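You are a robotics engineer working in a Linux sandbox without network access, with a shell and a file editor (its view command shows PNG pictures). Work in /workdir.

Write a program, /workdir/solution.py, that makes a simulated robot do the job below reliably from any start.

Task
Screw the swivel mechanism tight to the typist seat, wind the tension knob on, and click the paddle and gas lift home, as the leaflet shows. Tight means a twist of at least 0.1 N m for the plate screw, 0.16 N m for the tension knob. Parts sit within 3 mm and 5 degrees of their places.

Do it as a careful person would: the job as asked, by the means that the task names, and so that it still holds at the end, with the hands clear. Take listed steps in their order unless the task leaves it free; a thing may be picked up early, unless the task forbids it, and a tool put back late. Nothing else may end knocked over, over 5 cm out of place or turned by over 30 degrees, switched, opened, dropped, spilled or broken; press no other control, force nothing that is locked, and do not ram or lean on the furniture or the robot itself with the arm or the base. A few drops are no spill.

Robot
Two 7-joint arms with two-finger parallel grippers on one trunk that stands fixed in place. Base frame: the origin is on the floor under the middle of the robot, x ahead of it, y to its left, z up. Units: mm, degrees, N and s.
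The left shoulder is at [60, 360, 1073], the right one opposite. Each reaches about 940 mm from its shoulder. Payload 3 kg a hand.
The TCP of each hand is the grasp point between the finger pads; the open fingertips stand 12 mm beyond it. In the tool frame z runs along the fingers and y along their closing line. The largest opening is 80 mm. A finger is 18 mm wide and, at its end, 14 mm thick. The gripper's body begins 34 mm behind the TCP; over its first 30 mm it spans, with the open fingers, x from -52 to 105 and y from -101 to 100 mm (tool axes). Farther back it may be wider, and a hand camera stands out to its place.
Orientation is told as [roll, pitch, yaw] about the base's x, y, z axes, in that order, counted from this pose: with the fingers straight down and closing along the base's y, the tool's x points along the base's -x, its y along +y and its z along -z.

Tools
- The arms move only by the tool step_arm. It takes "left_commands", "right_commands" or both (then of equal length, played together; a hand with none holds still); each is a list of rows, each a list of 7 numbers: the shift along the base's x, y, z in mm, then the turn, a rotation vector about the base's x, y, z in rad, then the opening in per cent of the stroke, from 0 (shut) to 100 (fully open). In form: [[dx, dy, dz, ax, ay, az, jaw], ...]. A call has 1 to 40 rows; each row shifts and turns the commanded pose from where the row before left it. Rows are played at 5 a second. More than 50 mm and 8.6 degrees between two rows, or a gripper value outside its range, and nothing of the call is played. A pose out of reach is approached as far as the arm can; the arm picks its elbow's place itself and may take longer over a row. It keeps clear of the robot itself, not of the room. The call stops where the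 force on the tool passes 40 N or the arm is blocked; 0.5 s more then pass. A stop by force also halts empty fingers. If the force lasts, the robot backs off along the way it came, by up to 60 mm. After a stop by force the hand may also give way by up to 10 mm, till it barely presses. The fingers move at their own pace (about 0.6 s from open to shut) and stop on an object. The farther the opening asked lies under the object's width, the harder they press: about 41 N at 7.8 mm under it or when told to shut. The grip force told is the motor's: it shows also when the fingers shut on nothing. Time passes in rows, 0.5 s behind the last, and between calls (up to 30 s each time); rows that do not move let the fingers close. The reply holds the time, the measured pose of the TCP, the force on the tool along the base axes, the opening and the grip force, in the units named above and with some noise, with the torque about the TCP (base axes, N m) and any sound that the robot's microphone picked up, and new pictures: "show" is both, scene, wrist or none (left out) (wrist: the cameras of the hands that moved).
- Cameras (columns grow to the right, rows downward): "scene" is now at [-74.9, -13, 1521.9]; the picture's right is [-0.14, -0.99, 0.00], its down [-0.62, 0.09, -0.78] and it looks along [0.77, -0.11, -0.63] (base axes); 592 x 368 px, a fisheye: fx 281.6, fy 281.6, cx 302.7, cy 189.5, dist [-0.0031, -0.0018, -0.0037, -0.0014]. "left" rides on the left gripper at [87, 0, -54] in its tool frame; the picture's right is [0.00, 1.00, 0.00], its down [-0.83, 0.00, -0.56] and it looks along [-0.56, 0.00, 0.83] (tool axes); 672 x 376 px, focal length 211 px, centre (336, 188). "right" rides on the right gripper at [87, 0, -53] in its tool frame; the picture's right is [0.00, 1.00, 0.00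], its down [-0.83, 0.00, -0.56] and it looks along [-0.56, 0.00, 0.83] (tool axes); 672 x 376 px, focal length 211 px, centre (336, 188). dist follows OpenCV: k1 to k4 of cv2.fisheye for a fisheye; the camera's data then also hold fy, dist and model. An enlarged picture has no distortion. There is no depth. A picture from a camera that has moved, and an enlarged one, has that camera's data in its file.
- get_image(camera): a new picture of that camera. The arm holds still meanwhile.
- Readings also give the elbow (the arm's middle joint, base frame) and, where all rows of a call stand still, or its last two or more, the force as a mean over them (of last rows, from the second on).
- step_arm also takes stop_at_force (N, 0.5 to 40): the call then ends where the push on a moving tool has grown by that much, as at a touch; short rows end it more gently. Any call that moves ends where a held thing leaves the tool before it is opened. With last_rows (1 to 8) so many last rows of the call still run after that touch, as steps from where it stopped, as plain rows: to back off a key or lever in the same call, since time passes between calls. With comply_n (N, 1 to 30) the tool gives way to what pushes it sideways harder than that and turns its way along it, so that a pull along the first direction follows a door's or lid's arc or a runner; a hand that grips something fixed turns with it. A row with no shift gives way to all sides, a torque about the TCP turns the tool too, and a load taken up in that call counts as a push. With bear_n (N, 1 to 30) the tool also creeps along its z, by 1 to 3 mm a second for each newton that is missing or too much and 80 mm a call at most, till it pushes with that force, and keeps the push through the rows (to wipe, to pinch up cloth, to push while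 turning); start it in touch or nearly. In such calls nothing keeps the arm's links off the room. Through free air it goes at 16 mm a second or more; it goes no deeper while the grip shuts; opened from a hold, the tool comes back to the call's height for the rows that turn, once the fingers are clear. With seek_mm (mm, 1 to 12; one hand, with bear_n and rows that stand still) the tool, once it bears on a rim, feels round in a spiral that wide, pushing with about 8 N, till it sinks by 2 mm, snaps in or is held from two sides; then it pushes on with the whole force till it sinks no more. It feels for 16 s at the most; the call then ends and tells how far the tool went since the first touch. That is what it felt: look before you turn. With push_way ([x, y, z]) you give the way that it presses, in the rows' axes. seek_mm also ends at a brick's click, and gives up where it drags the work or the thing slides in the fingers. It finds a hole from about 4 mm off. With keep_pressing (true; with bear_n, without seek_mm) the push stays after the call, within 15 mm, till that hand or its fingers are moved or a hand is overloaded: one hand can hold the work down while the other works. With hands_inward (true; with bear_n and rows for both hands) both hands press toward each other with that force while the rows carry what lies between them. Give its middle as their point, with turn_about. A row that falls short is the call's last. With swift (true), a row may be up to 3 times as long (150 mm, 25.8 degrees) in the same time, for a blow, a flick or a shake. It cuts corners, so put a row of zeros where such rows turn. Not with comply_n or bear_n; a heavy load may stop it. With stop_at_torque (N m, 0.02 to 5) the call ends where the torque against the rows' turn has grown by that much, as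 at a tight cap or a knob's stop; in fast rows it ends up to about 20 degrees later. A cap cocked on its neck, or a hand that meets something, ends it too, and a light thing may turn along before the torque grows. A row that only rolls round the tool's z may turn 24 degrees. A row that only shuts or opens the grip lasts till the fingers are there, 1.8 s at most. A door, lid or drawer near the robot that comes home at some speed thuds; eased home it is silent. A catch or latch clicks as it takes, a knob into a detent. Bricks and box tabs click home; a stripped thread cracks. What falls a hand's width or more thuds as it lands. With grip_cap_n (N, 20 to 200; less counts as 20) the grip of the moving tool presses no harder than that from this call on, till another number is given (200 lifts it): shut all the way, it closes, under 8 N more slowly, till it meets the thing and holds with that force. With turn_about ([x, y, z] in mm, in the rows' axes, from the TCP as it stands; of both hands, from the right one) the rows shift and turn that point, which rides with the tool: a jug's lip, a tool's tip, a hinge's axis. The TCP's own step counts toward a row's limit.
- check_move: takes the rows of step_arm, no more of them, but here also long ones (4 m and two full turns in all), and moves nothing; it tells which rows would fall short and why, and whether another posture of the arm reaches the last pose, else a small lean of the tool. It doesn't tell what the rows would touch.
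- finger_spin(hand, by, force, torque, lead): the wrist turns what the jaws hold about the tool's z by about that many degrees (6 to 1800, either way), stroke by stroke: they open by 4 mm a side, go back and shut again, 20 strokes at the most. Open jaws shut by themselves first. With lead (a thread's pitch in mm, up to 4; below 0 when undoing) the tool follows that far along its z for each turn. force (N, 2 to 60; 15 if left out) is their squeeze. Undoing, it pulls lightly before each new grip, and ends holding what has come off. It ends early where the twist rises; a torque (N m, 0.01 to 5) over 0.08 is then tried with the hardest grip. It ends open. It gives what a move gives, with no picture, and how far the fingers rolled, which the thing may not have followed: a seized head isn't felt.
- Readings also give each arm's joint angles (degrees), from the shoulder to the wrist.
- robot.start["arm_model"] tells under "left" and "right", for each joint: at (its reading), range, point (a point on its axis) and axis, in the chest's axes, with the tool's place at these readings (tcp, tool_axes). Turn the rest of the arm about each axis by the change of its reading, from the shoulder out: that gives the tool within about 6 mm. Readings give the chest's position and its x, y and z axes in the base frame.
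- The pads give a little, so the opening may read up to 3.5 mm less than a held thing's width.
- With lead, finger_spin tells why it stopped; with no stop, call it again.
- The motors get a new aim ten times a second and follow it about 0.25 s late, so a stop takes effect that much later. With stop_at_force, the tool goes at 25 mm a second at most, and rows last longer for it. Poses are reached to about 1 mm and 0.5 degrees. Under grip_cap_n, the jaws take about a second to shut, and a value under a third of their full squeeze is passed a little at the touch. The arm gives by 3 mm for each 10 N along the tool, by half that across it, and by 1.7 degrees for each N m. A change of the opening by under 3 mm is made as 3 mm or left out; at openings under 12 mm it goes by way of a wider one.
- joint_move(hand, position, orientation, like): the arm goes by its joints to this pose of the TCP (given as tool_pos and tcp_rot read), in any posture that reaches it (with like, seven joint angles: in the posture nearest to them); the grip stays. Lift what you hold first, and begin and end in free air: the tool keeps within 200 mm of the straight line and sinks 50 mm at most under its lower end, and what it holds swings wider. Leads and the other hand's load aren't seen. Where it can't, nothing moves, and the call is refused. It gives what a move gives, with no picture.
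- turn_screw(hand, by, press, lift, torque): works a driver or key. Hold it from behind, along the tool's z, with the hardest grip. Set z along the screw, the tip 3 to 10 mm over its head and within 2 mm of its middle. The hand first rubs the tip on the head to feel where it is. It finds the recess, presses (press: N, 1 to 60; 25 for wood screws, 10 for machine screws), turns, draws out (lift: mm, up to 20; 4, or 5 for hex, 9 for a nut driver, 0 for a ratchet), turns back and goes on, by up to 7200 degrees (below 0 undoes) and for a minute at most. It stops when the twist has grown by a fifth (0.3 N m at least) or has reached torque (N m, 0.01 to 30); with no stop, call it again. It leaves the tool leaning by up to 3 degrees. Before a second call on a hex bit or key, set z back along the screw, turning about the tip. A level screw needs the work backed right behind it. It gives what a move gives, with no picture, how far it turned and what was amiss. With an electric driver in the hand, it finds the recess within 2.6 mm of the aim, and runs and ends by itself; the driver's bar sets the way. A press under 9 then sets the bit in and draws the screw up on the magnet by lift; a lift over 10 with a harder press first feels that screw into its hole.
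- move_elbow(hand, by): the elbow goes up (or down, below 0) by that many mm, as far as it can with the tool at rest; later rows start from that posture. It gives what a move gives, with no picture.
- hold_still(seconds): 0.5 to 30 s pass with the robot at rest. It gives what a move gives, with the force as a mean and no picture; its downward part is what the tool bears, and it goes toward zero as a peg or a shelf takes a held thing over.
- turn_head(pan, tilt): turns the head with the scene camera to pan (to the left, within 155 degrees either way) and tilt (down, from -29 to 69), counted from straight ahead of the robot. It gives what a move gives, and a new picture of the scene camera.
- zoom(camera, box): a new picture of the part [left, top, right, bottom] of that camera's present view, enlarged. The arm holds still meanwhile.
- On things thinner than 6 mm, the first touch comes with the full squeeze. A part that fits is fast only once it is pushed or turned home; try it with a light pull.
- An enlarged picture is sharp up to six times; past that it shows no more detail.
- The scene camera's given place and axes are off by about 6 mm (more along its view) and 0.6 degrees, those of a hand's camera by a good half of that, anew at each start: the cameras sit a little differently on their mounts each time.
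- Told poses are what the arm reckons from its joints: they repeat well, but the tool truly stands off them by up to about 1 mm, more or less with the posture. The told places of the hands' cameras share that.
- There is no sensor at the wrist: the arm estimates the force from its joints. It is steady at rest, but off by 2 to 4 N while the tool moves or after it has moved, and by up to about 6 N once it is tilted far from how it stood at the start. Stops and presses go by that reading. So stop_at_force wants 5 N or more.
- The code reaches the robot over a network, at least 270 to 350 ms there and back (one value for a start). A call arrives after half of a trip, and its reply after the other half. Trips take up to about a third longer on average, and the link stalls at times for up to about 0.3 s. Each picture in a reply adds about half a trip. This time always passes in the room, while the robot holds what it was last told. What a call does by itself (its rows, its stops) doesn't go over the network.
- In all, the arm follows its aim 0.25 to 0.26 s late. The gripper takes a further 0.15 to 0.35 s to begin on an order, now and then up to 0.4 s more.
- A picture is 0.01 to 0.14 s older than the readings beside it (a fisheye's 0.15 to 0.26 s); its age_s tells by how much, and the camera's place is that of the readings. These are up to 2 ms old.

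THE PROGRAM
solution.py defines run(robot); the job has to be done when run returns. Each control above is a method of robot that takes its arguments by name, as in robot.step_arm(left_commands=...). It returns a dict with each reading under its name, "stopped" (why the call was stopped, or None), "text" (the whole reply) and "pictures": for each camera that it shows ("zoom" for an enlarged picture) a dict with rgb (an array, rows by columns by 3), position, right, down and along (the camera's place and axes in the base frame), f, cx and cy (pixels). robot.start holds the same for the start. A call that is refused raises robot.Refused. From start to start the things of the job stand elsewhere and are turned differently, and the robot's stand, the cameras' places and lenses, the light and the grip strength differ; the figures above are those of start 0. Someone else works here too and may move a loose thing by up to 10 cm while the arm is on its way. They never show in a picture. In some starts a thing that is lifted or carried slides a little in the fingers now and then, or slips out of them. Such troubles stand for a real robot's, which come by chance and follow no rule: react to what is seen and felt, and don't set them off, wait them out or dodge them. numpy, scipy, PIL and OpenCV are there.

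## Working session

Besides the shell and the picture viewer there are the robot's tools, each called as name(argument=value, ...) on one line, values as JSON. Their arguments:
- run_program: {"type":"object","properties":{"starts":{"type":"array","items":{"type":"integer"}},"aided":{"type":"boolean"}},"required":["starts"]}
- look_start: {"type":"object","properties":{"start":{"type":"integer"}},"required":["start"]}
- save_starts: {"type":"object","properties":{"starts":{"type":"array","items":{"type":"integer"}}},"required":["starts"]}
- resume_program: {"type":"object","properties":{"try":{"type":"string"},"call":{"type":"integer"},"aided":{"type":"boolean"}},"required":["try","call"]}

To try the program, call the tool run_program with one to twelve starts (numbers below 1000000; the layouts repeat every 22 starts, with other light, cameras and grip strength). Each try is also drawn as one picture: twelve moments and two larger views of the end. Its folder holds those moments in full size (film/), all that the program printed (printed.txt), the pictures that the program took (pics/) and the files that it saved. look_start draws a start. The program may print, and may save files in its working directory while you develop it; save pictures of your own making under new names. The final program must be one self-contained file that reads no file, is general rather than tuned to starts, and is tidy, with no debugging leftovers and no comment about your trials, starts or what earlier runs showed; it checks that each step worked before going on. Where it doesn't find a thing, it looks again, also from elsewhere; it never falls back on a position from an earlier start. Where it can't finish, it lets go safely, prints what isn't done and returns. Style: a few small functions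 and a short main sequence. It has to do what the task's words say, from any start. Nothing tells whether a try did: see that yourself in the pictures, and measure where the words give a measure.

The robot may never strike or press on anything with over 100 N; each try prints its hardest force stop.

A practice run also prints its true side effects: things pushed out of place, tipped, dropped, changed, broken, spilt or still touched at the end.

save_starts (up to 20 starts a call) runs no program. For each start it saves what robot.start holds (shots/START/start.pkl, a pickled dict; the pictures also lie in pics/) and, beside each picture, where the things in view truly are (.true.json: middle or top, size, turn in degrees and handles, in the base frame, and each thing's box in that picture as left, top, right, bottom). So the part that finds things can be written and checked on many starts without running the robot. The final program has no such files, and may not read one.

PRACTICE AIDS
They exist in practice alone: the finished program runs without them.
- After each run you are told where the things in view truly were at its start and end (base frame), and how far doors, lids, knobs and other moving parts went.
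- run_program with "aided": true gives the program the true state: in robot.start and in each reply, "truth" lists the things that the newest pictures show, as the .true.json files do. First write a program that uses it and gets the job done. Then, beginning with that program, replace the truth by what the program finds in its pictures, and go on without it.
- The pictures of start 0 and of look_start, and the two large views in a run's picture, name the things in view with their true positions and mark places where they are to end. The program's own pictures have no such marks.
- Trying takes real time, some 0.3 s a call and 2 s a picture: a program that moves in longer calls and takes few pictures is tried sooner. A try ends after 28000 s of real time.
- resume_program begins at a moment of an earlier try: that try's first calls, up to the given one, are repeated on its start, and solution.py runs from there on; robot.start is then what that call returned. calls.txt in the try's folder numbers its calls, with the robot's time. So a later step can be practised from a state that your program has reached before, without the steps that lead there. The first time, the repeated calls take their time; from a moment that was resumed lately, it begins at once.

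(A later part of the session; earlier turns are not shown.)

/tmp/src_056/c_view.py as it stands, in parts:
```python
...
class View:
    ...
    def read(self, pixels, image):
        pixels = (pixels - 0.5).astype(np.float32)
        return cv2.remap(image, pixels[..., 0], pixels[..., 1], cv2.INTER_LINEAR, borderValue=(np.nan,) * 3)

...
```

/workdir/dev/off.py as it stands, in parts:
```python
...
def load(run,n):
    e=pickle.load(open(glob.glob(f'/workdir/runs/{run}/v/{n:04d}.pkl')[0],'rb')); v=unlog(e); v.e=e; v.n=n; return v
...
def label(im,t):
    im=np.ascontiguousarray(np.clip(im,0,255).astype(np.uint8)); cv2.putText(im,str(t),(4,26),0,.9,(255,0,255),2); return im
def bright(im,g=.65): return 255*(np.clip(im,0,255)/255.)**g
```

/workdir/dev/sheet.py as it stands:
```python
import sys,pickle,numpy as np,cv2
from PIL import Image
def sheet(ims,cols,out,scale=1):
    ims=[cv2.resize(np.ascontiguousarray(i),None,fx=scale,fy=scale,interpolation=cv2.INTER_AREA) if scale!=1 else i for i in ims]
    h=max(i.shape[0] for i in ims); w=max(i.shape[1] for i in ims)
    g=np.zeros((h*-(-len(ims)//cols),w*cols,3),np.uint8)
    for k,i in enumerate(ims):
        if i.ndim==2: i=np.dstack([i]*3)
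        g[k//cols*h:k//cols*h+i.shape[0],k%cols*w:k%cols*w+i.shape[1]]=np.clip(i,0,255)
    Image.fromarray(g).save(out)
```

```bash
cd /workdir; cat src/f_find.py; cat dev/hooks.py
```

```text
# ---------------------------------------------------------------- finding things

def inserts_in(view, seat, window=5.0):
    """The seat's brass inserts that the view shows, by their number."""
    gold, found = view.gold(), {}
    for k, guess in enumerate(apply(seat, HOLES)):
        image, grid = view.plan(gold, guess, window + 13, 0.5)
        spots = round_spots(image, 0.5, (4.5, 7.5), (9, 12))[26:-26, 26:-26]
        centre = fit_circle(view, gold, grid[26:-26, 26:-26].reshape(-1, 3)[spots.argmax()], 8, 2)
        if centre is not None:
            found[k] = centre
    return found


def seat_in(view, near, half):
    """The seat's pose from the pattern of its inserts, or None."""
    image, grid = view.plan(view.warmth() + view.light() / 3, near, half, 1.5)
    spots = cv2.dilate(round_spots(image, 1.5, (0, 8), (11, 20)), np.ones((3, 3)))
    dark = blur(np.nan_to_num(view.plan(view.shade(), near, half, 1.5)[0], nan=-9), 12)
    pose, strength = match_pattern(spots * (dark > np.percentile(dark, 60)), grid, HOLES, np.arange(0, 360, 1.5))
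    return pose if strength > 0.1 else None


def driver_in(view, near, half):
    """Roughly the point of the bench under the red driver, whose top is its highest red in the view; or None."""
    _, labels, stats, _ = cv2.connectedComponentsWithStats(view.red())
    for k in 1 + np.argsort(-stats[1:, cv2.CC_STAT_AREA]):
        left, top, width, height, _ = stats[k]
        pixel = np.array([np.nonzero(labels[top:top + width // 2] == k)[1].mean(), top + width / 3])
        foot = view.cast(apply(view.pose, np.r_[(pixel - view.centre) / view.f, 1]), near[2] + 226) - [0, 0, 226]
        if height > 1.5 * width and (abs(foot - near)[:2] < half).all():
            return foot
    return None


def cross_in(view, z):
    """The middle of the white cross on the driver's red top, or None."""
    _, labels, stats, middles = cv2.connectedComponentsWithStats(1 - view.red(), connectivity=4)
    light, areas = view.light(), stats[:, cv2.CC_STAT_AREA] * ((view.pose[2, 3] - z) / view.f) ** 2
    for k in np.nonzero((areas > 15) & (areas < 150))[0]:
        if light[labels == k].mean() > np.median(light[labels == 0]) + 0.3:
            return view.cast(apply(view.pose, np.r_[(middles[k] + 0.5 - view.centre) / view.f, 1]), z)
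    return None


def overview(scene):
    """Find the seat and the driver's station with the head camera."""
    for pan, tilt in ((0, 42), (-12, 38), (12, 46), (-25, 42)):
        scene.robot.turn_head(pan=pan, tilt=tilt)
        view = View(scene.robot.zoom(camera='scene', box=[170, 70, 440, 290])['pictures']['zoom'])
        scene.seat = seat_in(view, np.array([740, 0, BENCH_HEIGHT + SEAT_HEIGHT]), (260, 400))
        foot = None if scene.seat is None else driver_in(view, at(scene.seat) - [0, 270, SEAT_HEIGHT], (250, 220))
        if foot is not None:
            scene.station = shift(*foot + [22, 0, 0])
            scene.driver.pose = scene.station @ DRIVER.rests[0]
            return
    raise Trouble('the seat and the driver were not found')


def fit_mount(arm, sights, seat, top=None):
    """Set the camera's error on its mount from sights of the inserts; gives the seat's pose."""
    def misses(x):
        holes, terms = apply(seat @ level(*x[6:]), HOLES), [[0.1 * x[2] if top is None else 3 * (seat[2, 3] + x[8] - top)]]
        for view, k, pixel in sights:
            view.pose = view.told @ nudge(x[:6])
            terms.append((view.project(holes[k]) - pixel) * length(holes[k] - at(view.pose)) / view.f)
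        return np.concatenate(terms)
    fit = least_squares(misses, np.zeros(10), loss='cauchy', f_scale=0.5)
    if np.median(abs(fit.fun)) > 0.4:
        raise Trouble('the views of the inserts do not agree')
    arm.mount = nudge(fit.x[:6])
    return seat @ level(*fit.x[6:])


def calibrate(scene, arm):
    """Learn how the hand's camera sits and how high the bench is, by looking at the seat and touching it."""
    outward, sights = arm.outward(at(scene.seat)), []
    for distance, spin in ((230, 0), (200, -130), (200, 130), (130, 130), (130, 0), (130, -130)):
        aimed = hand_at(at(scene.seat), outward + 180, 25) @ turn('z', 180 - 135 * arm.sign + spin)
        travel(scene, arm, arm.drawn_in(aimed @ shift(z=-distance)))
        view = arm.shoot(at(scene.seat), 120 if sights else 200)
        scene.seat = scene.seat if sights else seat_in(view, at(scene.seat), 220)
        if scene.seat is None:
            raise Trouble('the seat was lost')
        sights += [(view, k, view.project(centre)) for k, centre in inserts_in(view, scene.seat, 14).items()]
    if len(sights) < 14:
        raise Trouble('too few of the inserts were seen')
    scene.seat = fit_mount(arm, sights, scene.seat)
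    touch = hand_at(at(scene.seat) + [0, 0, FINGERTIP], outward + 180) @ shift(100)
    arm.opening = 20
    travel(scene, arm, shift(z=12) @ touch)
    if not arm.feel(shift(z=-25) @ touch):
        raise Trouble('the seat was not felt')
    top = arm.pose[2, 3] - FINGERTIP
    arm.move(shift(z=20) @ touch)
    scene.seat, arm.bench = fit_mount(arm, sights, scene.seat, top), top - SEAT_HEIGHT


def find_driver(scene):
    arm = scene.right
    for slant, side in ((0, 0), (20, 180), (20, 90)):
        top = cross_in(look(scene, arm, at(scene.driver.pose), 70, slant, side), arm.bench + DRIVER.rests[0][2, 3])
        if top is not None:
            scene.driver.pose = shift(*top)
            return
    raise Trouble('the driver was not found')


def extent(part):
    return length(np.vstack(part.pieces)).max()


def cloud(part):
    """Points on and inside a part."""
    return np.vstack([piece.mean(0) + share * (piece[::3] - piece.mean(0))
                      for piece in part.pieces for share in (1, 0.6, 0.2)])


def faint(scene, thing, point):
    return thing.part.faint[int(scene.inside(point)[0] > 0)]


def spins(part, pose, span):
    """The pose, turned on its level by up to so much either way, unless that makes no difference to its outline."""
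    if part in (KNOB, LIFT, SCREW) and abs(pose[2, 2]) > 0.99:
        return [pose]
    return [spun(pose, yaw) for yaw in range(-span, span + 1, 6)]


def refined(view, part, pose):
    """The pose of a resting part, shifted and turned on its level till its outline fits the view."""
    def place(x):
        return shift(*x[:2]) @ spun(pose, x[2])
    turns, windows = len(spins(part, pose, 6)) > 1, np.multiply((4, 2, 1), part.grain)
    if part is LIFT and turns:
        pose, windows = darkest(view, map(place, product(*[range(-12, 13, 2)] * 2, range(-20, 21, 2)))), (3, 2)
    return fit_outline(view, part.pieces, place, [0.02, 0.02, 0.02 if turns else 9], windows)


def possible(scene, view, thing, pose):
    """Whether the thing could be seen at the pose: it is not hidden there, nor is the place taken.

    The inserts and the round letter on the seat's label look like a screw that stands on its head.
    """
    taken = [at(other.pose) for other in scene.things() if other.part is thing.part and other is not thing]
    clear = list(np.linspace(at(pose) + 4 * UP, at(view.pose), 40))
    if thing.part is SCREW and pose[2, 2] < -0.9:
        taken += list(apply(scene.seat, [*HOLES, LABEL]))
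    if thing.part is LIFT:
        clear += list(apply(pose, [-20 * UP, 20 * UP, 50 * UP]) - 13 * UP)
    return gap(scene.solids(thing), clear).min() > 0 and max(scene.inside(at(pose))) > -3 \
        and all(length(at(pose) - point) > 14 for point in taken)


def matches(scene, arm, view, thing, near, reach):
    """Scores and poses, the best first, at which the thing may rest on the level of a point.

    Before it has been handled, only the gas lift may rest in more than one way.
    """
    part, found, last = thing.part, [], 0 if thing.pose is None else yaw_of(thing.pose)
    for rest in part.rests[:1] if thing.pose is None and part is not LIFT else part.rests:
        poses = spins(part, level(*near, last) @ rest, 87 if part is KNOB else 177)
        found += [(score, pose) for score, pose in match_shape(view, part, poses, reach)[:20]
                  if abs(scene.floor(arm, at(pose))[2] - near[2]) < 9 and possible(scene, view, thing, pose)]
    return sorted(found, key=lambda match: -match[0])


def right_way_up(view, part, pose):
    """The pose, turned over if the view shows the bore of the knob or the slot of the paddle."""
    if part not in (KNOB, PADDLE) or pose[2, 2] < 0.9:
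        return pose
    radius, over = (3, KNOB_UPSIDE_DOWN) if part is KNOB else (1, PADDLE_UPSIDE_DOWN)
    image, _ = view.plan(view.light(), apply(pose @ over, [0, 0, 0]), 14, 0.25)
    return pose @ over if round_spots(image, 0.25, (0, radius), (2 * radius + 2, 8.5))[44:-44, 44:-44].min() < -0.5 else pose


def glances(scene, arm, thing, near, angles):
    """Look closely at a point, from the least hidden angles first; gives the best score and pose in each view."""
    part, reach, others = thing.part, 15 + extent(thing.part) / 4, scene.solids(thing)

    def hidden(angle):
        line = near + np.outer(np.arange(15, 200, 5), apply(turn('yz', *angle), UP))
        return angle[0] / 6 - min(gap(others, line).min(), 9)
    for angle in sorted(angles, key=hidden):
        view = look(scene, arm, near, reach + extent(part), *angle)
        found = matches(scene, arm, view, thing, near, reach)
        yield (found[0][0], right_way_up(view, part, refined(view, part, found[0][1]))) if found else (0, None)


def inspect(scene, arm, thing, point, looks=1):
    """Look whether the thing rests at a point, and note its pose if so.

    A faint match counts where the thing was before, or where a view from the side agrees.
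    """
    near, sides = scene.floor(arm, point), range(0, 360, 45)
    middle, least = cloud(thing.part).mean(0), faint(scene, thing, near)

    def witnesses():
        yield thing.pose
        yield next(other if score > least else None for score, other in glances(scene, arm, thing, near, product([33], sides)))
    for score, pose in islice(glances(scene, arm, thing, near, [(0, 0), *product((17, 33), sides)]), looks):
        if score > thing.part.sure or score > least and any(
                other is not None and apart(other, pose, [middle]) < 2 + extent(thing.part) / 15 for other in witnesses()):
            thing.pose = pose
            return True
    return False


def tiles(scene, arm, near, radius, half, seat_too):
    """Points that cover the bench, and the seat's top if asked, outward from a point."""
    steps = np.arange(-5, 6) * 1.25 * half
    for x, y in sorted(product(steps, steps), key=lambda step: np.hypot(1.3 * step[0], step[1])):
        tile = near + [x, y, 0]
        on_seat, on_bench = scene.inside(tile)
        if np.hypot(x, y) < radius and length(tile - arm.shoulder) < 1050:
            if on_seat < half / 2 and on_bench > -half / 2:
                yield np.array([*tile[:2], arm.bench])
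            if on_seat > -half / 2 and seat_too:
                yield np.array([*tile[:2], arm.bench + SEAT_HEIGHT])


def search(scene, arm, things, near, radius, sides=((0, 0), (25, 180), (25, -90))):
    """Look for like things around a point, first from above and then at a slant; tells whether all were found."""
    part, missing = things[0].part, list(things)
    half, seat_too = min(250 * part.grain, 230), things[0].pose is not None
    for (slant, side), tile in product(sides, tiles(scene, arm, near, radius, half, seat_too)):
        view = look(scene, arm, tile, half, slant, side)
        for score, pose in matches(scene, arm, view, missing[0], tile, 1.3 * half)[:6]:
            if score > faint(scene, missing[0], tile) and possible(scene, view, missing[0], pose) \
                    and inspect(scene, arm, missing[0], at(pose)):
                missing.pop(0)
                if not missing:
                    return True
    return False


def find(scene, arm, thing):
    """Look at the thing where it was; if it is not there, search around, and at last all over the bench."""
    if thing.pose is not None:
        last = at(thing.pose)
        if inspect(scene, arm, thing, last, 2) or search(scene, arm, [thing], last, 300):
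            return
    if not any(search(scene, each, [thing], apply(scene.station, [-100, 250 + 280 * each.sign, 0]), 450)
               for each in (arm, scene.other(arm))):
        raise Trouble(f'the {thing.part.name} was not found')


def find_seat(scene, arm):
    """Measure the pose of the seat: by the mechanism once that is on it, before that by its inserts."""
    if scene.mechanism.fitted:
        was = scene.mechanism.pose
        find(scene, arm, scene.mechanism)
        seen, scene.mechanism.pose = scene.mechanism.pose, was
        return scene.move_seat(seen @ inverse(was) @ scene.seat)
    for slant in (0, 15, 25):
        near = scene.floor(arm, at(scene.seat))
        view = look(scene, arm, near, 110 + 4 * slant, slant, yaw_of(arm.aim) + 120)
        rough = seat_in(view, near, 220)
        found = {} if rough is None else inserts_in(view, rough)
        if len(found) == len(HOLES):
            return scene.move_seat(fit_level(HOLES, np.array(list(found.values()))))
    raise Trouble('the inserts of the seat were not seen')


def survey(scene):
    """Find all that the job needs."""
    for arm in scene.arms:
        arm.move(shift(z=max(arm.home[2, 3] - arm.aim[2, 3], 0)) @ arm.aim, arm.home)
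    overview(scene)
    calibrate(scene, scene.left)
    for thing, ahead in ((scene.mechanism, -130), (scene.paddle, 50), (scene.knob, 50)):
        search(scene, scene.left, [thing], apply(scene.station, [ahead, 580, 0]), 450)
    calibrate(scene, scene.right)
    find_driver(scene)
    scene.station = scene.driver.pose @ inverse(DRIVER.rests[0])
    search(scene, scene.right, [scene.lift], apply(scene.station, [-170, -100, 0]), 300)
    search(scene, scene.right, scene.screws, apply(scene.station, [-225, 0, 0]), 450, [(0, 0)])
    for thing in (scene.mechanism, scene.knob, scene.paddle, scene.lift):
        if thing.pose is None:
            find(scene, scene.left, thing)


# ======== dev hooks
import pickle, os, sys, time, traceback
from PIL import Image
np.set_printoptions(precision=1, suppress=True, linewidth=220)
TRUE={}; SHOTS=[0]; VERBOSE=[1]
def say(*a):
    if VERBOSE[0]: print(*a,flush=True)
LIMIT=[3000]
class Enough(BaseException): pass
class Proxy:
    def __init__(s,robot,n=0): s.robot,s.n,s.start,s.Refused,s.truth=robot,n,robot.start,robot.Refused,[]
    def __getattr__(s,name):
        f=getattr(s.robot,name)
        def g(**k):
            s.n+=1; r=f(**k); s.last=r
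            if r.get('clock',0)>LIMIT[0]: raise Enough
            if name in('zoom','get_image','turn_head'): s.truth=r.get('truth',[])
            extra=' | '.join(l for l in r['text'].split('\n') if l.startswith(('heard','stopped','fingers','strokes','sank','seek','went')))
            if (r.get('stopped') and 'as much as was asked' not in r['stopped']) or 'heard' in extra or (name=='step_arm' and 'out of reach' in r['text']) or name in('finger_spin','joint_move') or 'seek_mm' in k: say(f'   #{s.n} {name} >',brief(r))
            return r
        return g
def brief(r):
    return ' | '.join(l for l in r['text'].split('\n') if not l.startswith(('left_','right_','chest','head','clock','left joints','right joints','stops so','truth')))[:330]+(str([[int(q) for q in r[h+'_joint angles']] for h in ('left','right')]) if 'out of reach' in r['text'] and 'left_joint angles' in r else '')
_shoot=Arm.shoot
def shoot(self,point,half):
    v=_shoot(self,point,half); v.truth=self.robot.truth; v.n=self.robot.n
    os.makedirs('v',exist_ok=True)
    pickle.dump(dict(rgb=v.rgb.astype(np.uint8),f=v.f,centre=v.centre,told=v.told,pose=v.pose,point=point,half=half,tcp=self.pose,held=self.held,width=self.width,side=self.side,bench=self.bench,truth=v.truth,by=[f.name for f in traceback.extract_stack()[-5:-1]]),open(f'v/{v.n:04d}.pkl','wb'))
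    return v
Arm.shoot=shoot
def draw(view,name,pieces=None,pose=None,marks=()):
    im=view.rgb.astype(np.uint8).copy()
    if pieces is not None:
        for u in view.project(apply(pose,outline(view,pieces,pose,5)[0])): cv2.circle(im,(int(u[0]),int(u[1])),0,(255,0,255),-1)
    for m in marks:
        u=view.project(m); cv2.drawMarker(im,(int(u[0]),int(u[1])),(0,255,0),cv2.MARKER_CROSS,9)
    Image.fromarray(im).save(f'd{view.n:04d}_{name}.png')
def true(scene,name,near=None,cam=None):
    if cam: scene.robot.get_image(camera=cam)
    T=[t for t in scene.robot.truth if name in t['name']]
    if near is not None: T=sorted(T,key=lambda t:length(np.array(t['centre'])-near))[:1]
    return [(t['centre'],t.get('yaw'),t.get('tilt')) for t in T]
def pp(pose): return 'None' if pose is None else f'{at(pose)} y{yaw_of(pose):.1f}'
def show(a,tag=''):
    r=a.readings; h=a.side
    say(tag,'#',a.robot.n,r['clock'],r[h+'_tool_pos'],r[h+'_tcp_rot'],'F',r[h+'_contact_force'],'w',a.width,'q',[int(q) for q in r[h+'_joint angles']])
PARTS={p.name:p for p in (MECHANISM,SCREW,KNOB,PADDLE,LIFT,DRIVER)}
def allthings(scene): return [scene.mechanism,scene.knob,scene.paddle,scene.lift,scene.driver,*scene.screws]
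def checkpoint(scene,name):
    T=allthings(scene)
    S=dict(n=scene.robot.n,scene={k:v for k,v in vars(scene).items() if isinstance(v,(np.ndarray,int,float,set))},things=[{k:v for k,v in vars(t).items() if k!='part'} for t in T],
           arms=[dict({k:v for k,v in vars(a).items() if k not in('robot','readings','load','sounds')},load=T.index(a.load) if a.load else None) for a in scene.arms],readings={k:v for k,v in scene.left.readings.items() if k not in('pictures','truth')})
    pickle.dump(S,open(f'ck_{name}.pkl','wb')); say('CHECKPOINT',name,'call',S['n'],'clock',scene.left.readings['clock'])
def restore(robot,path):
    S=pickle.load(open(path,'rb')); p=Proxy(robot,S['n']); p.start=S['readings']; scene=Scene(p); vars(scene).update(S['scene']); T=allthings(scene)
    for t,d in zip(T,S['things']): vars(t).update(d)
    for a,d in zip(scene.arms,S['arms']): vars(a).update(d); a.load=None if d['load'] is None else T[d['load']]
    return scene
def wrapf(name,after):
    f=globals()[name]
    def g(*a,**k):
        r=f(*a,**k); after(r,*a,**k); return r
    globals()[name]=g
wrapf('overview',lambda r,s:say('overview',pp(s.seat),at(s.station)))
wrapf('calibrate',lambda r,s,a:say('calibrate',a.side,at(a.mount),Rotation.from_matrix(a.mount[:3,:3]).as_rotvec(degrees=True).round(2).tolist(),pp(s.seat),true(s,'seat')))
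wrapf('find_driver',lambda r,s:say('driver',at(s.station),true(s,'electric')))
wrapf('matches',lambda r,s,a,v,t,near,reach:VERBOSE[0]>1 and say('  matches',v.n,t.part.name,near[:2].round(),[(round(float(c),2),*at(p)[:2].round().tolist()) for c,p in r[:3]]))
wrapf('carry',lambda r,s,a,t,g:say(' carried',r,a.side,t.part.name,'#',s.robot.n))
wrapf('inspect',lambda r,s,a,t,p,*k:say(' inspect',s.robot.n,t.part.name,r,pp(t.pose) if r else p,true(s,t.part.name,p)))
wrapf('sink_lift',lambda r,s,m:say(' sunk',at(s.lift.pose),true(s,'lift',cam='right')))
wrapf('drag_by_rod',lambda r,s,a,t:say(" dragged",at(s.lift.pose),bearing(s.lift.pose[:3,2]),true(s,'lift',cam='right')))
wrapf('take',lambda r,s,a,t,g:(say(' take',a.side,t.part.name,pp(t.pose),'lean',a.split(a.pose)[0][:2].round(),'cost',round(g.cost,1),'w',a.width,'#',s.robot.n)))
wrapf('move_both',lambda r,s,*a,**k:r and say('  both',r,at(s.left.pose),s.left.force,at(s.right.pose),s.right.force))
wrapf('find_seat',lambda r,s,a:say('seat',a.side,pp(s.seat),true(s,'seat')))
wrapf('misfit',lambda r,s,a:say('  misfit',round(r,2),(at(s.mechanism.pose)-at(s.seat))[:2],round(yaw_of(s.mechanism.pose)-yaw_of(s.seat),2),true(s,'mechanism')))
wrapf('drive',lambda r,s,t,*a:say('  driven #',s.robot.n,t.fast,round(t.pose[2,3]-s.right.bench-58,1)))

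def wrapm(name,after):
    f=getattr(Arm,name)
    def g(self,*a,**k):
        r=f(self,*a,**k); after(r,self,*a,**k); return r
    setattr(Arm,name,g)
def caller(): return traceback.extract_stack()[-4].name
wrapm('feel',lambda r,a,goal,**k:(VERBOSE[0]>1 or caller() not in ('close_on','put')) and say('   feel',caller(),'#',a.robot.n,r,at(a.pose)-at(goal),a.force))
wrapm('bear',lambda r,a,f,**k:caller() not in ('ease','drive') and say('   bear',caller(),f,at(a.pose),a.force))
wrapf('head_in',lambda r,v,p,kn,st:say('   head',v.n,None if r is None else (at(inverse(p)@r),np.degrees((inverse(p)@r)[:2,2]))))
wrapf('shape_in',lambda r,v,part,p,reach:(part is BIT or (r is None and part.sure!=0.55) or reach==8) and say('   shape',part.name,v.n,None if r is None else r-at(p),[round(float(m[0]),2) for m in match_shape(v,part,[p],reach)[:2]]))
wrapf('touch_top',lambda r,s,t:say('  top',t.part.name,r[0].side,round(r[1],1),true(s,t.part.name,cam=r[0].side)))
wrapf('peer',lambda r,s,a,k:say('  peer',k,a.side,'#',s.robot.n,r[0],None if r[1] is None else (r[1]-apply(s.mechanism.pose,HOLES[k]))[:2],None if r[2] is None else (r[2]-r[1])[:2]))
_mate=mate
def mate(arm,hand,*a):
    try: _mate(arm,hand,*a)
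    finally: say('  mate',arm.load.part.name,'#',arm.robot.n,at(arm.pose)-at(hand))
wrapf('recover',lambda r,s:say(' RECOVERED #',s.robot.n))
def logged(step):
    def g(scene):
        try: step(scene)
        except Exception as e:
            say('TROUBLE #',scene.robot.n,' < '.join(f.name for f in traceback.extract_tb(e.__traceback__)[::-1] if f.name!='g'))
            if not isinstance(e,Trouble): traceback.print_exc()
            raise
        checkpoint(scene,step.__name__)
    g.__name__=step.__name__; return g
STEPS=[(w,logged(f)) for w,f in STEPS]
_run,_Scene=run,Scene
def guarded(robot):
    try: _run(robot)
    except Enough: say('DEV TIME LIMIT')
def run(robot): guarded(Proxy(robot))
def here(robot,*paths):
    for p in paths:
        S=pickle.load(open('/workdir/runs/'+p,'rb'))
        if abs(S['readings']['clock']-robot.start['clock'])<0.2: return p
def resume(robot,path,first=None):
    """go on after the checkpoint's step"""
    global Scene,STEPS
    scene=restore(robot,'/workdir/runs/'+path); names=[f.__name__ for _,f in STEPS]
    STEPS=STEPS[names.index(first) if first else names.index(path.split('ck_')[1][:-4])+1:]
    Scene=lambda r:scene
    guarded(robot)
```

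```bash
cd /workdir; cat dev/off.py | head -60; grep -n "" runs/056_start56/printed.txt | sed -n '/CHECKPOINT wind_knob/,$p' | cut -c1-260 | head -90
```

```text
# offline helpers: loads the sources
import sys,glob,pickle; sys.path.insert(0,'/workdir/dev')
for f in sorted(glob.glob('/workdir/src/*.py')): exec(compile(open(f).read(),f,'exec'))
from sheet import sheet
np.set_printoptions(precision=2, suppress=True, linewidth=200)
def unlog(e):
    v=View.__new__(View); v.rgb=e['rgb'].astype(np.float32); v.f=e['f']; v.centre=e['centre']; v.told=e['told']; v.pose=e['pose']; return v
def overlay(view,pieces,pose,crop=None,size=200,img=None):
    im=(view.rgb if img is None else np.dstack([img]*3) if img.ndim==2 else img).clip(0,255).astype(np.uint8)
    u=view.project(apply(pose,outline(view,pieces,pose,3)[0]))
    if crop:
        c=view.project(at(pose)); s=size/(2*crop*view.f/length(at(pose)-at(view.pose)))
        im=cv2.warpAffine(im,np.array([[s,0,size/2-s*(c[0]-.5)],[0,s,size/2-s*(c[1]-.5)]]),(size,size),flags=cv2.INTER_CUBIC); u=(u-c)*s+size/2+.5
    else: im=im.copy()
    for p in u: cv2.circle(im,(int(p[0]),int(p[1])),0,(255,0,255),-1)
    return im
def load(run,n):
    e=pickle.load(open(glob.glob(f'/workdir/runs/{run}/v/{n:04d}.pkl')[0],'rb')); v=unlog(e); v.e=e; v.n=n; return v
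def views(run):
    return [load(run,int(f[-8:-4])) for f in sorted(glob.glob(f'/workdir/runs/{run}/v/*.pkl'))]
def label(im,t):
    im=np.ascontiguousarray(np.clip(im,0,255).astype(np.uint8)); cv2.putText(im,str(t),(4,26),0,.9,(255,0,255),2); return im
def bright(im,g=.65): return 255*(np.clip(im,0,255)/255.)**g
156:CHECKPOINT wind_knob call 532 clock 1518.9
157: inspect 534 mechanism True [661.6  -9.1 794.7] y-96.6 []
158:seat right [661.5  -9.8 794.7] y-96.8 []
159: inspect 537 paddle True [920.3 276.8 739.4] y162.0 []
160: inspect 539 paddle True [920.1 276.6 739.4] y162.3 []
161: take left paddle [921.6 274.6 739.4] y162.4 lean [-11. -33.] cost 24.7 w 21.1 # 546
162:   #548 step_arm > stopped in row 7 (left hand): the held thing left the tool; the commanded pose is now the measured one
163:TROUBLE # 548 feel < put < carry < fetch < bring_over < fit_paddle
164:fit_paddle: the left hand was stopped: stopped in row 7 (left hand): the held thing left the tool; the commanded pose is now the measured one
165: RECOVERED # 552
166: inspect 554 mechanism True [661.3  -8.8 794.7] y-96.6 []
167:seat right [661.2  -9.4 794.7] y-96.7 []
168: inspect 557 paddle True [854.2 263.  739.4] y-140.2 []
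169: inspect 559 paddle True [854.3 262.9 739.4] y-139.8 []
170: inspect 564 paddle False [854.3 262.9 739.4] []
171:TROUBLE # 564 take < pick < fetch < bring_over < fit_paddle
172:fit_paddle: the paddle is no longer where it was
173: RECOVERED # 567
174: inspect 569 mechanism True [661.2  -9.  794.7] y-96.7 []
175:seat right [661.1  -9.7 794.7] y-96.8 []
176: inspect 574 paddle False [854.3 262.9 739.4] []
177: inspect 579 paddle True [837.2 360.7 739.4] y-137.0 []
178: inspect 581 paddle True [837.  360.  739.4] y-136.6 []
179: take left paddle [837.2 360.1 739.4] y-136.7 lean [-11. -11.] cost 18.7 w 39.7 # 588
180: carried True left paddle # 594
181: inspect 596 paddle True [798.  340.6 739.4] y178.2 []
182: take left paddle [797.6 340.3 739.4] y178.4 lean [15. -1.] cost 10.2 w 17.6 # 603
183:   shape tab 605 [0.9 1.  0. ] [0.91, 0.37]
184:   feel mate # 613 True [-0.3  0.3  9.6] [-1.3 -1.3  1.5]
185:  mate paddle # 613 [ -0.3   0.3 -15.4]
186:   bear fit_paddle 10 [ 645.5 -131.1  838.7] [-4.8  1.9  9.7]
187:   feel touch_top # 620 True [-0.4  0.7 15.2] [0.3 0.9 0.2]
188:  top paddle right 0.2 []
189:   #622 step_arm > heard: snap | stopped in row 3 (right hand): the force on the tool passed its limit at 40 N (the readings are from after the stop); the commanded pose is now the measured one
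190:   bear press_home 15 [ 644.8 -129.8  853.7] [ 1.  -0.4  1.8]
191:CHECKPOINT fit_paddle call 625 clock 1773.9
192: inspect 627 mechanism True [661.9  -9.6 794.7] y-96.5 []
193:seat right [661.8 -10.3 794.7] y-96.7 []
194: inspect 629 gas lift True [ 640.2 -374.   764.7] y179.6 []
195: carried False right gas lift # 629
196:   feel drag # 632 True [ 0.2 -0.5  5.3] [1.1 0.3 0.1]
197: inspect 640 gas lift False [ 580.2 -373.7  764.7] []
198: inspect 644 gas lift True [ 631.8 -373.4  764.7] y179.2 []
199: carried False right gas lift # 644
200:   feel drag # 647 True [0.3 0.8 5.2] [0.7 0.1 0.7]
201: inspect 653 gas lift True [ 625.9 -373.4  764.7] y179.1 []
202: carried False right gas lift # 653
203:   feel drag # 656 True [ 0.4 -0.2  5.3] [0.5 0.3 1. ]
204: inspect 662 gas lift True [ 621.2 -373.2  764.7] y179.2 []
205: carried False right gas lift # 662
206:   feel drag # 665 True [0.3 0.2 5.4] [ 0.4 -0.1 -0.3]
207: inspect 671 gas lift True [ 616.  -372.9  764.7] y179.3 []
208: carried False right gas lift # 671
209:   feel drag # 674 True [0.2 0.4 5.4] [0.5 0.2 0.7]
210:TROUBLE # 678 fetch < sink_lift < fit_lift
211:fit_lift: no hand finds a way to bring the gas lift to its place
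212:   #683 joint_move > 
213: RECOVERED # 683
214: inspect 685 mechanism True [661.9  -8.6 794.7] y-96.7 []
215:seat right [661.8  -9.3 794.7] y-96.8 []
216: inspect 687 gas lift True [ 616.6 -373.6  764.7] y179.2 []
217: carried False right gas lift # 687
218:   feel drag # 690 True [1.3 0.6 5.4] [ 0.6  0.3 -0.5]
219: inspect 699 gas lift False [ 556.6 -372.8  764.7] []
220: inspect 703 gas lift True [ 615.6 -373.5  764.7] y179.1 []
221: carried False right gas lift # 703
222:   feel drag # 706 True [-0.3  0.3  5.4] [-0.2  0.4  0.4]
223: inspect 712 gas lift True [ 615.9 -373.4  764.7] y179.2 []
224: carried False right gas lift # 712
225:   feel drag # 715 True [0.3 0.1 5.2] [ 0.   1.2 -0.3]
226: inspect 721 gas lift True [ 616.4 -373.7  764.7] y179.1 []
227: carried False right gas lift # 721
228:   feel drag # 724 True [0.3 0.1 5.5] [ 1.  -1.1 -0.6]
229:   #733 joint_move > 
230: inspect 737 gas lift False [ 556.4 -372.7  764.7] []
231: inspect 741 gas lift True [ 616.8 -373.4  764.7] y179.2 []
232: carried False right gas lift # 741
233:   feel drag # 744 True [-0.2  0.2  5.2] [1.8 1.1 0.5]
234:   #746 step_arm > stopped in row 1 (right hand): the force on the tool passed its limit at 40 N (the readings are from after the stop); the commanded pose is now the measured one
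235:TROUBLE # 747 fetch < sink_lift < fit_lift
236:fit_lift: no hand finds a way to bring the gas lift to its place
237: RECOVERED # 750
238: inspect 752 mechanism True [660.9  -8.9 794.7] y-96.6 []
239:seat right [660.8  -9.6 794.7] y-96.7 []
240: inspect 758 gas lift False [ 556.8 -372.5  764.7] []
241: inspect 762 gas lift True [ 616.9 -373.3  764.7] y179.2 []
242: carried False right gas lift # 762
243:   feel drag # 765 True [ 0.  -0.2  5.5] [1.3 0.9 2.2]
244:   #767 step_arm > stopped in row 3 (right hand): the force on the tool passed its limit at 40 N (the readings are from after the stop); the commanded pose is now the measured one
245: inspect 776 gas lift False [ 556.9 -372.4  764.7] []
```

```bash
cd /workdir; ls runs/056_start56 | head -30; ls runs/056_start56/v | tail -30 | tr '\n' ' '
```

```text
calls.txt
ck_bring_seat_near.pkl
ck_drive_screws.pkl
ck_fit_paddle.pkl
ck_lay_screws.pkl
ck_place_mechanism.pkl
ck_set_screws.pkl
ck_survey.pkl
ck_wind_knob.pkl
film
film.png
pics
printed.txt
solution.py
v
0865.pkl 0874.pkl 0888.pkl 0890.pkl 0899.pkl 0901.pkl 0903.pkl 0905.pkl 0907.pkl 0915.pkl 0917.pkl 0919.pkl 0921.pkl 0924.pkl 0926.pkl 0936.pkl 0938.pkl 0940.pkl 0942.pkl 0944.pkl 0952.pkl 0965.pkl 0967.pkl 0976.pkl 0978.pkl 0980.pkl 0982.pkl 0984.pkl 0986.pkl 0995.pkl 
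```

```bash
cd /workdir; cat > /tmp/s.py <<'E'
exec(open('/workdir/dev/off.py').read())
r='056_start56'
ims=[label(bright(load(r,n).rgb),n) for n in (629,644,671,741)]
sheet(ims,2,'/tmp/a.png',1.0)
E
python3 /tmp/s.py; grep -n "" runs/056_start56/printed.txt | grep -i "lift" | head -8 | cut -c1-200; grep -n "^ *63[0-9]\|^ *74[3-7]" runs/056_start56/calls.txt | cut -c1-240
```

```text
10: inspect 53 gas lift True [ 641.  -374.   764.7] y-180.0 []
194: inspect 629 gas lift True [ 640.2 -374.   764.7] y179.6 []
195: carried False right gas lift # 629
197: inspect 640 gas lift False [ 580.2 -373.7  764.7] []
198: inspect 644 gas lift True [ 631.8 -373.4  764.7] y179.2 []
199: carried False right gas lift # 644
201: inspect 653 gas lift True [ 625.9 -373.4  764.7] y179.1 []
202: carried False right gas lift # 653
630:630 1804.1 s step_arm
631:631 1805.9 s step_arm
632:632 1809.6 s step_arm
633:633 1813.7 s step_arm
634:634 1815.3 s step_arm
635:635 1817.1 s step_arm
636:636 1818.2 s step_arm
637:637 1820.4 s step_arm
638:638 1820.8 s zoom
639:639 1823.6 s step_arm
743:743 2180.1 s step_arm
744:744 2183.5 s step_arm
745:745 2187.3 s step_arm
746:746 2188.3 s step_arm
747:747 2190.1 s step_arm
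```

View /tmp/a.png

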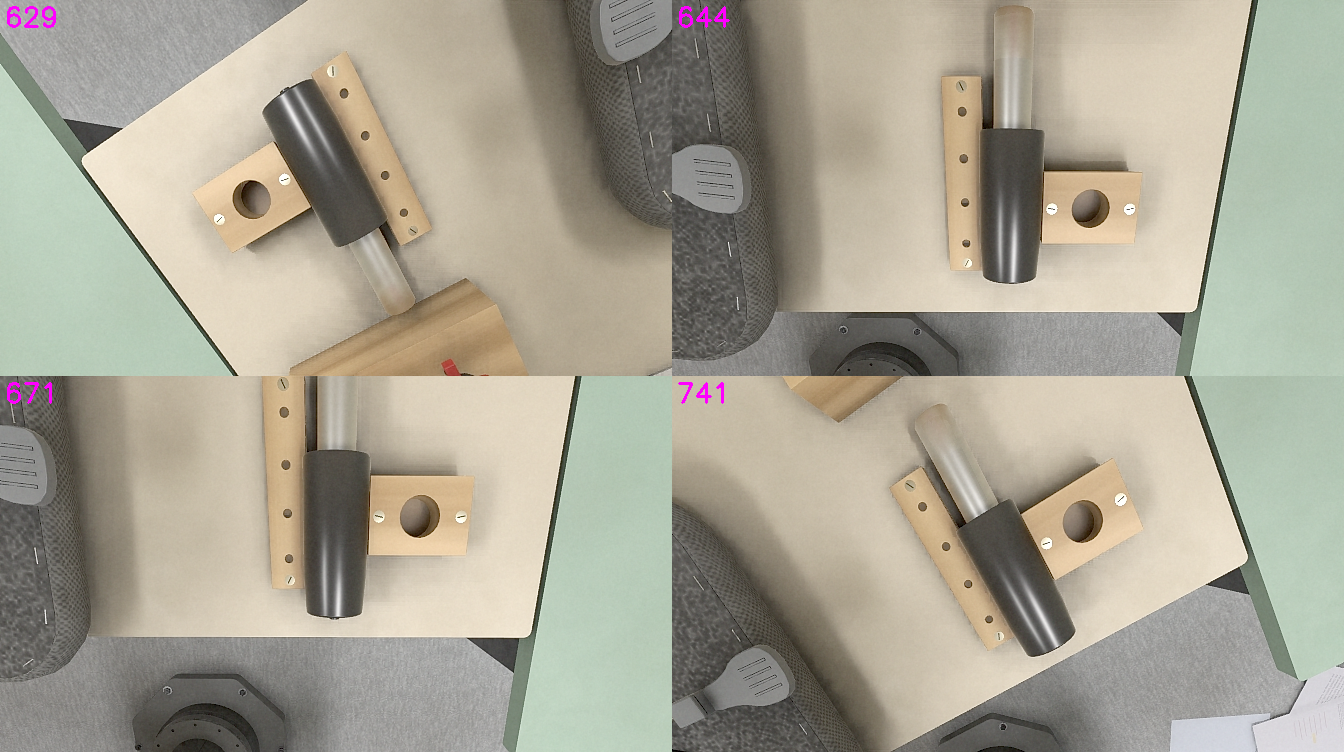

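```bash
cd /workdir; grep -l "dragged\|feel drag" runs/*/printed.txt | tr '\n' ' '; echo; for f in $(grep -l "dragged\|feel drag" runs/*/printed.txt | tail -9); do echo == $f; grep -B2 -A2 "dragged\|feel drag" $f | grep -i "lift\|drag" | head -8 | cut -c1-150; done; ls runs | grep "start12$\|start34$" | tr '\n' ' '
```

```text
runs/047_start0/printed.txt runs/049_start25/printed.txt runs/049_start27/printed.txt runs/049_start29/printed.txt runs/049_start32/printed.txt runs/049_start33/printed.txt runs/050_start12/printed.txt runs/050_start14/printed.txt runs/050_start18/printed.txt runs/050_start19/printed.txt runs/050_start21/printed.txt runs/054_start35/printed.txt runs/054_start36/printed.txt runs/054_start40/printed.txt runs/054_start42/printed.txt runs/054_start51/printed.txt runs/056_start56/printed.txt runs/056_start62/printed.txt 
== runs/050_start19/printed.txt
 inspect 568 gas lift True [ 728.3 -342.3  764.9] y82.0 []
 carried False right gas lift # 568
 dragged [ 703.1 -415.9  771. ] 62.00000533379895 []
 inspect 579 gas lift True [ 704.1 -416.8  764.9] y61.9 []
 inspect 584 gas lift True [ 704.3 -416.7  764.9] y61.9 []
== runs/050_start21/printed.txt
 inspect 189 gas lift True [ 685.8 -322.1  765.1] y-102.5 []
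 carried False right gas lift # 189
 dragged [ 685.8 -322.1  765.1] -102.48236538315028 []
 inspect 192 gas lift True [ 685.8 -322.4  765.1] y-102.4 []
 carried False right gas lift # 192
 dragged [ 685.8 -322.4  765.1] -102.43960693294156 []
 inspect 195 gas lift True [ 685.8 -322.1  765.1] y-102.5 []
 carried False right gas lift # 195
== runs/054_start35/printed.txt
   feel drag # 133 False [ 0.1 -0.2  0.2] [-1.7 -0.3  0.9]
   feel drag # 140 False [-0.2 -0.  -0.6] [ 0.6 -0.6  1. ]
   feel drag # 147 False [-0.  -0.3  0.7] [ 0.4 -1.8  1.3]
   feel drag # 154 False [-0.2 -0.2 -0.1] [-0.3 -2.2  0.9]
   feel drag # 161 False [-0.5  0.1  0.2] [-0.6 -0.4 -1.2]
   feel drag # 168 False [ 0.  -0.1  0.3] [-1.2 -0.6  0.1]
   feel drag # 175 False [0.1 0.4 0.4] [ 0.   0.  -0.7]
   feel drag # 182 False [ 0.  -0.4  0.2] [ 0.7 -1.3  1.5]
== runs/054_start36/printed.txt
   feel drag # 160 True [ 0.  -0.5  7.1] [-0.8 -0.3  1. ]
   feel drag # 168 True [0.3 0.5 6.4] [-0.1 -0.2 -0.3]
== runs/054_start40/printed.txt
 inspect 133 gas lift True [ 730.2 -331.5  764.5] y-101.1 []
 carried False right gas lift # 133
   feel drag # 136 True [ 0.8 -0.1  5.6] [ 1.6 -0.1  0.1]
 inspect 142 gas lift True [ 716.  -427.2  764.5] y-102.9 []
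== runs/054_start42/printed.txt
   feel drag # 149 False [0.7 0.6 3.7] [0.2 0.6 4.8]
   feel drag # 184 True [0.1 0.3 6.9] [-2.4 -1.5  2.4]
   feel drag # 213 True [-0.6  0.1  7.4] [0.  0.6 1.4]
   feel drag # 234 True [ 0.6 -0.2  6.8] [-1.   0.1  0.9]
== runs/054_start51/printed.txt
   feel drag # 211 True [ 0.2 -0.2  7.1] [ 0.8 -1.   0.7]
   feel drag # 226 True [-0.2 -1.2  6.6] [-0.2 -1.1 -0.5]
   feel drag # 235 True [-0.3 -0.2  7. ] [-0.2 -0.6  1.2]
 inspect 735 gas lift True [ 544.9 -467.6  764.8] y78.7 []
 carried False right gas lift # 735
 dragged [ 545.4 -488.5  771.6] 78.69999999999997 []
 inspect 746 gas lift True [ 549.7 -490.1  764.8] y78.8 []
 take right gas lift [ 549.7 -490.1  764.8] y78.7 lean [ 0. -0.] cost 0.0 w 48.1 # 753
== runs/056_start56/printed.txt
 inspect 629 gas lift True [ 640.2 -374.   764.7] y179.6 []
 carried False right gas lift # 629
   feel drag # 632 True [ 0.2 -0.5  5.3] [1.1 0.3 0.1]
 inspect 640 gas lift False [ 580.2 -373.7  764.7] []
 inspect 644 gas lift True [ 631.8 -373.4  764.7] y179.2 []
 carried False right gas lift # 644
   feel drag # 647 True [0.3 0.8 5.2] [0.7 0.1 0.7]
 inspect 653 gas lift True [ 625.9 -373.4  764.7] y179.1 []
== runs/056_start62/printed.txt
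 inspect 132 gas lift True [ 732.  -331.6  765.1] y-100.5 []
 carried False right gas lift # 132
   feel drag # 135 True [ 0.2 -0.   5.7] [ 1.1 -1.4 -0.6]
 inspect 141 gas lift True [ 719.8 -424.   765.1] y-103.0 []
050_start12 054_start34 
```

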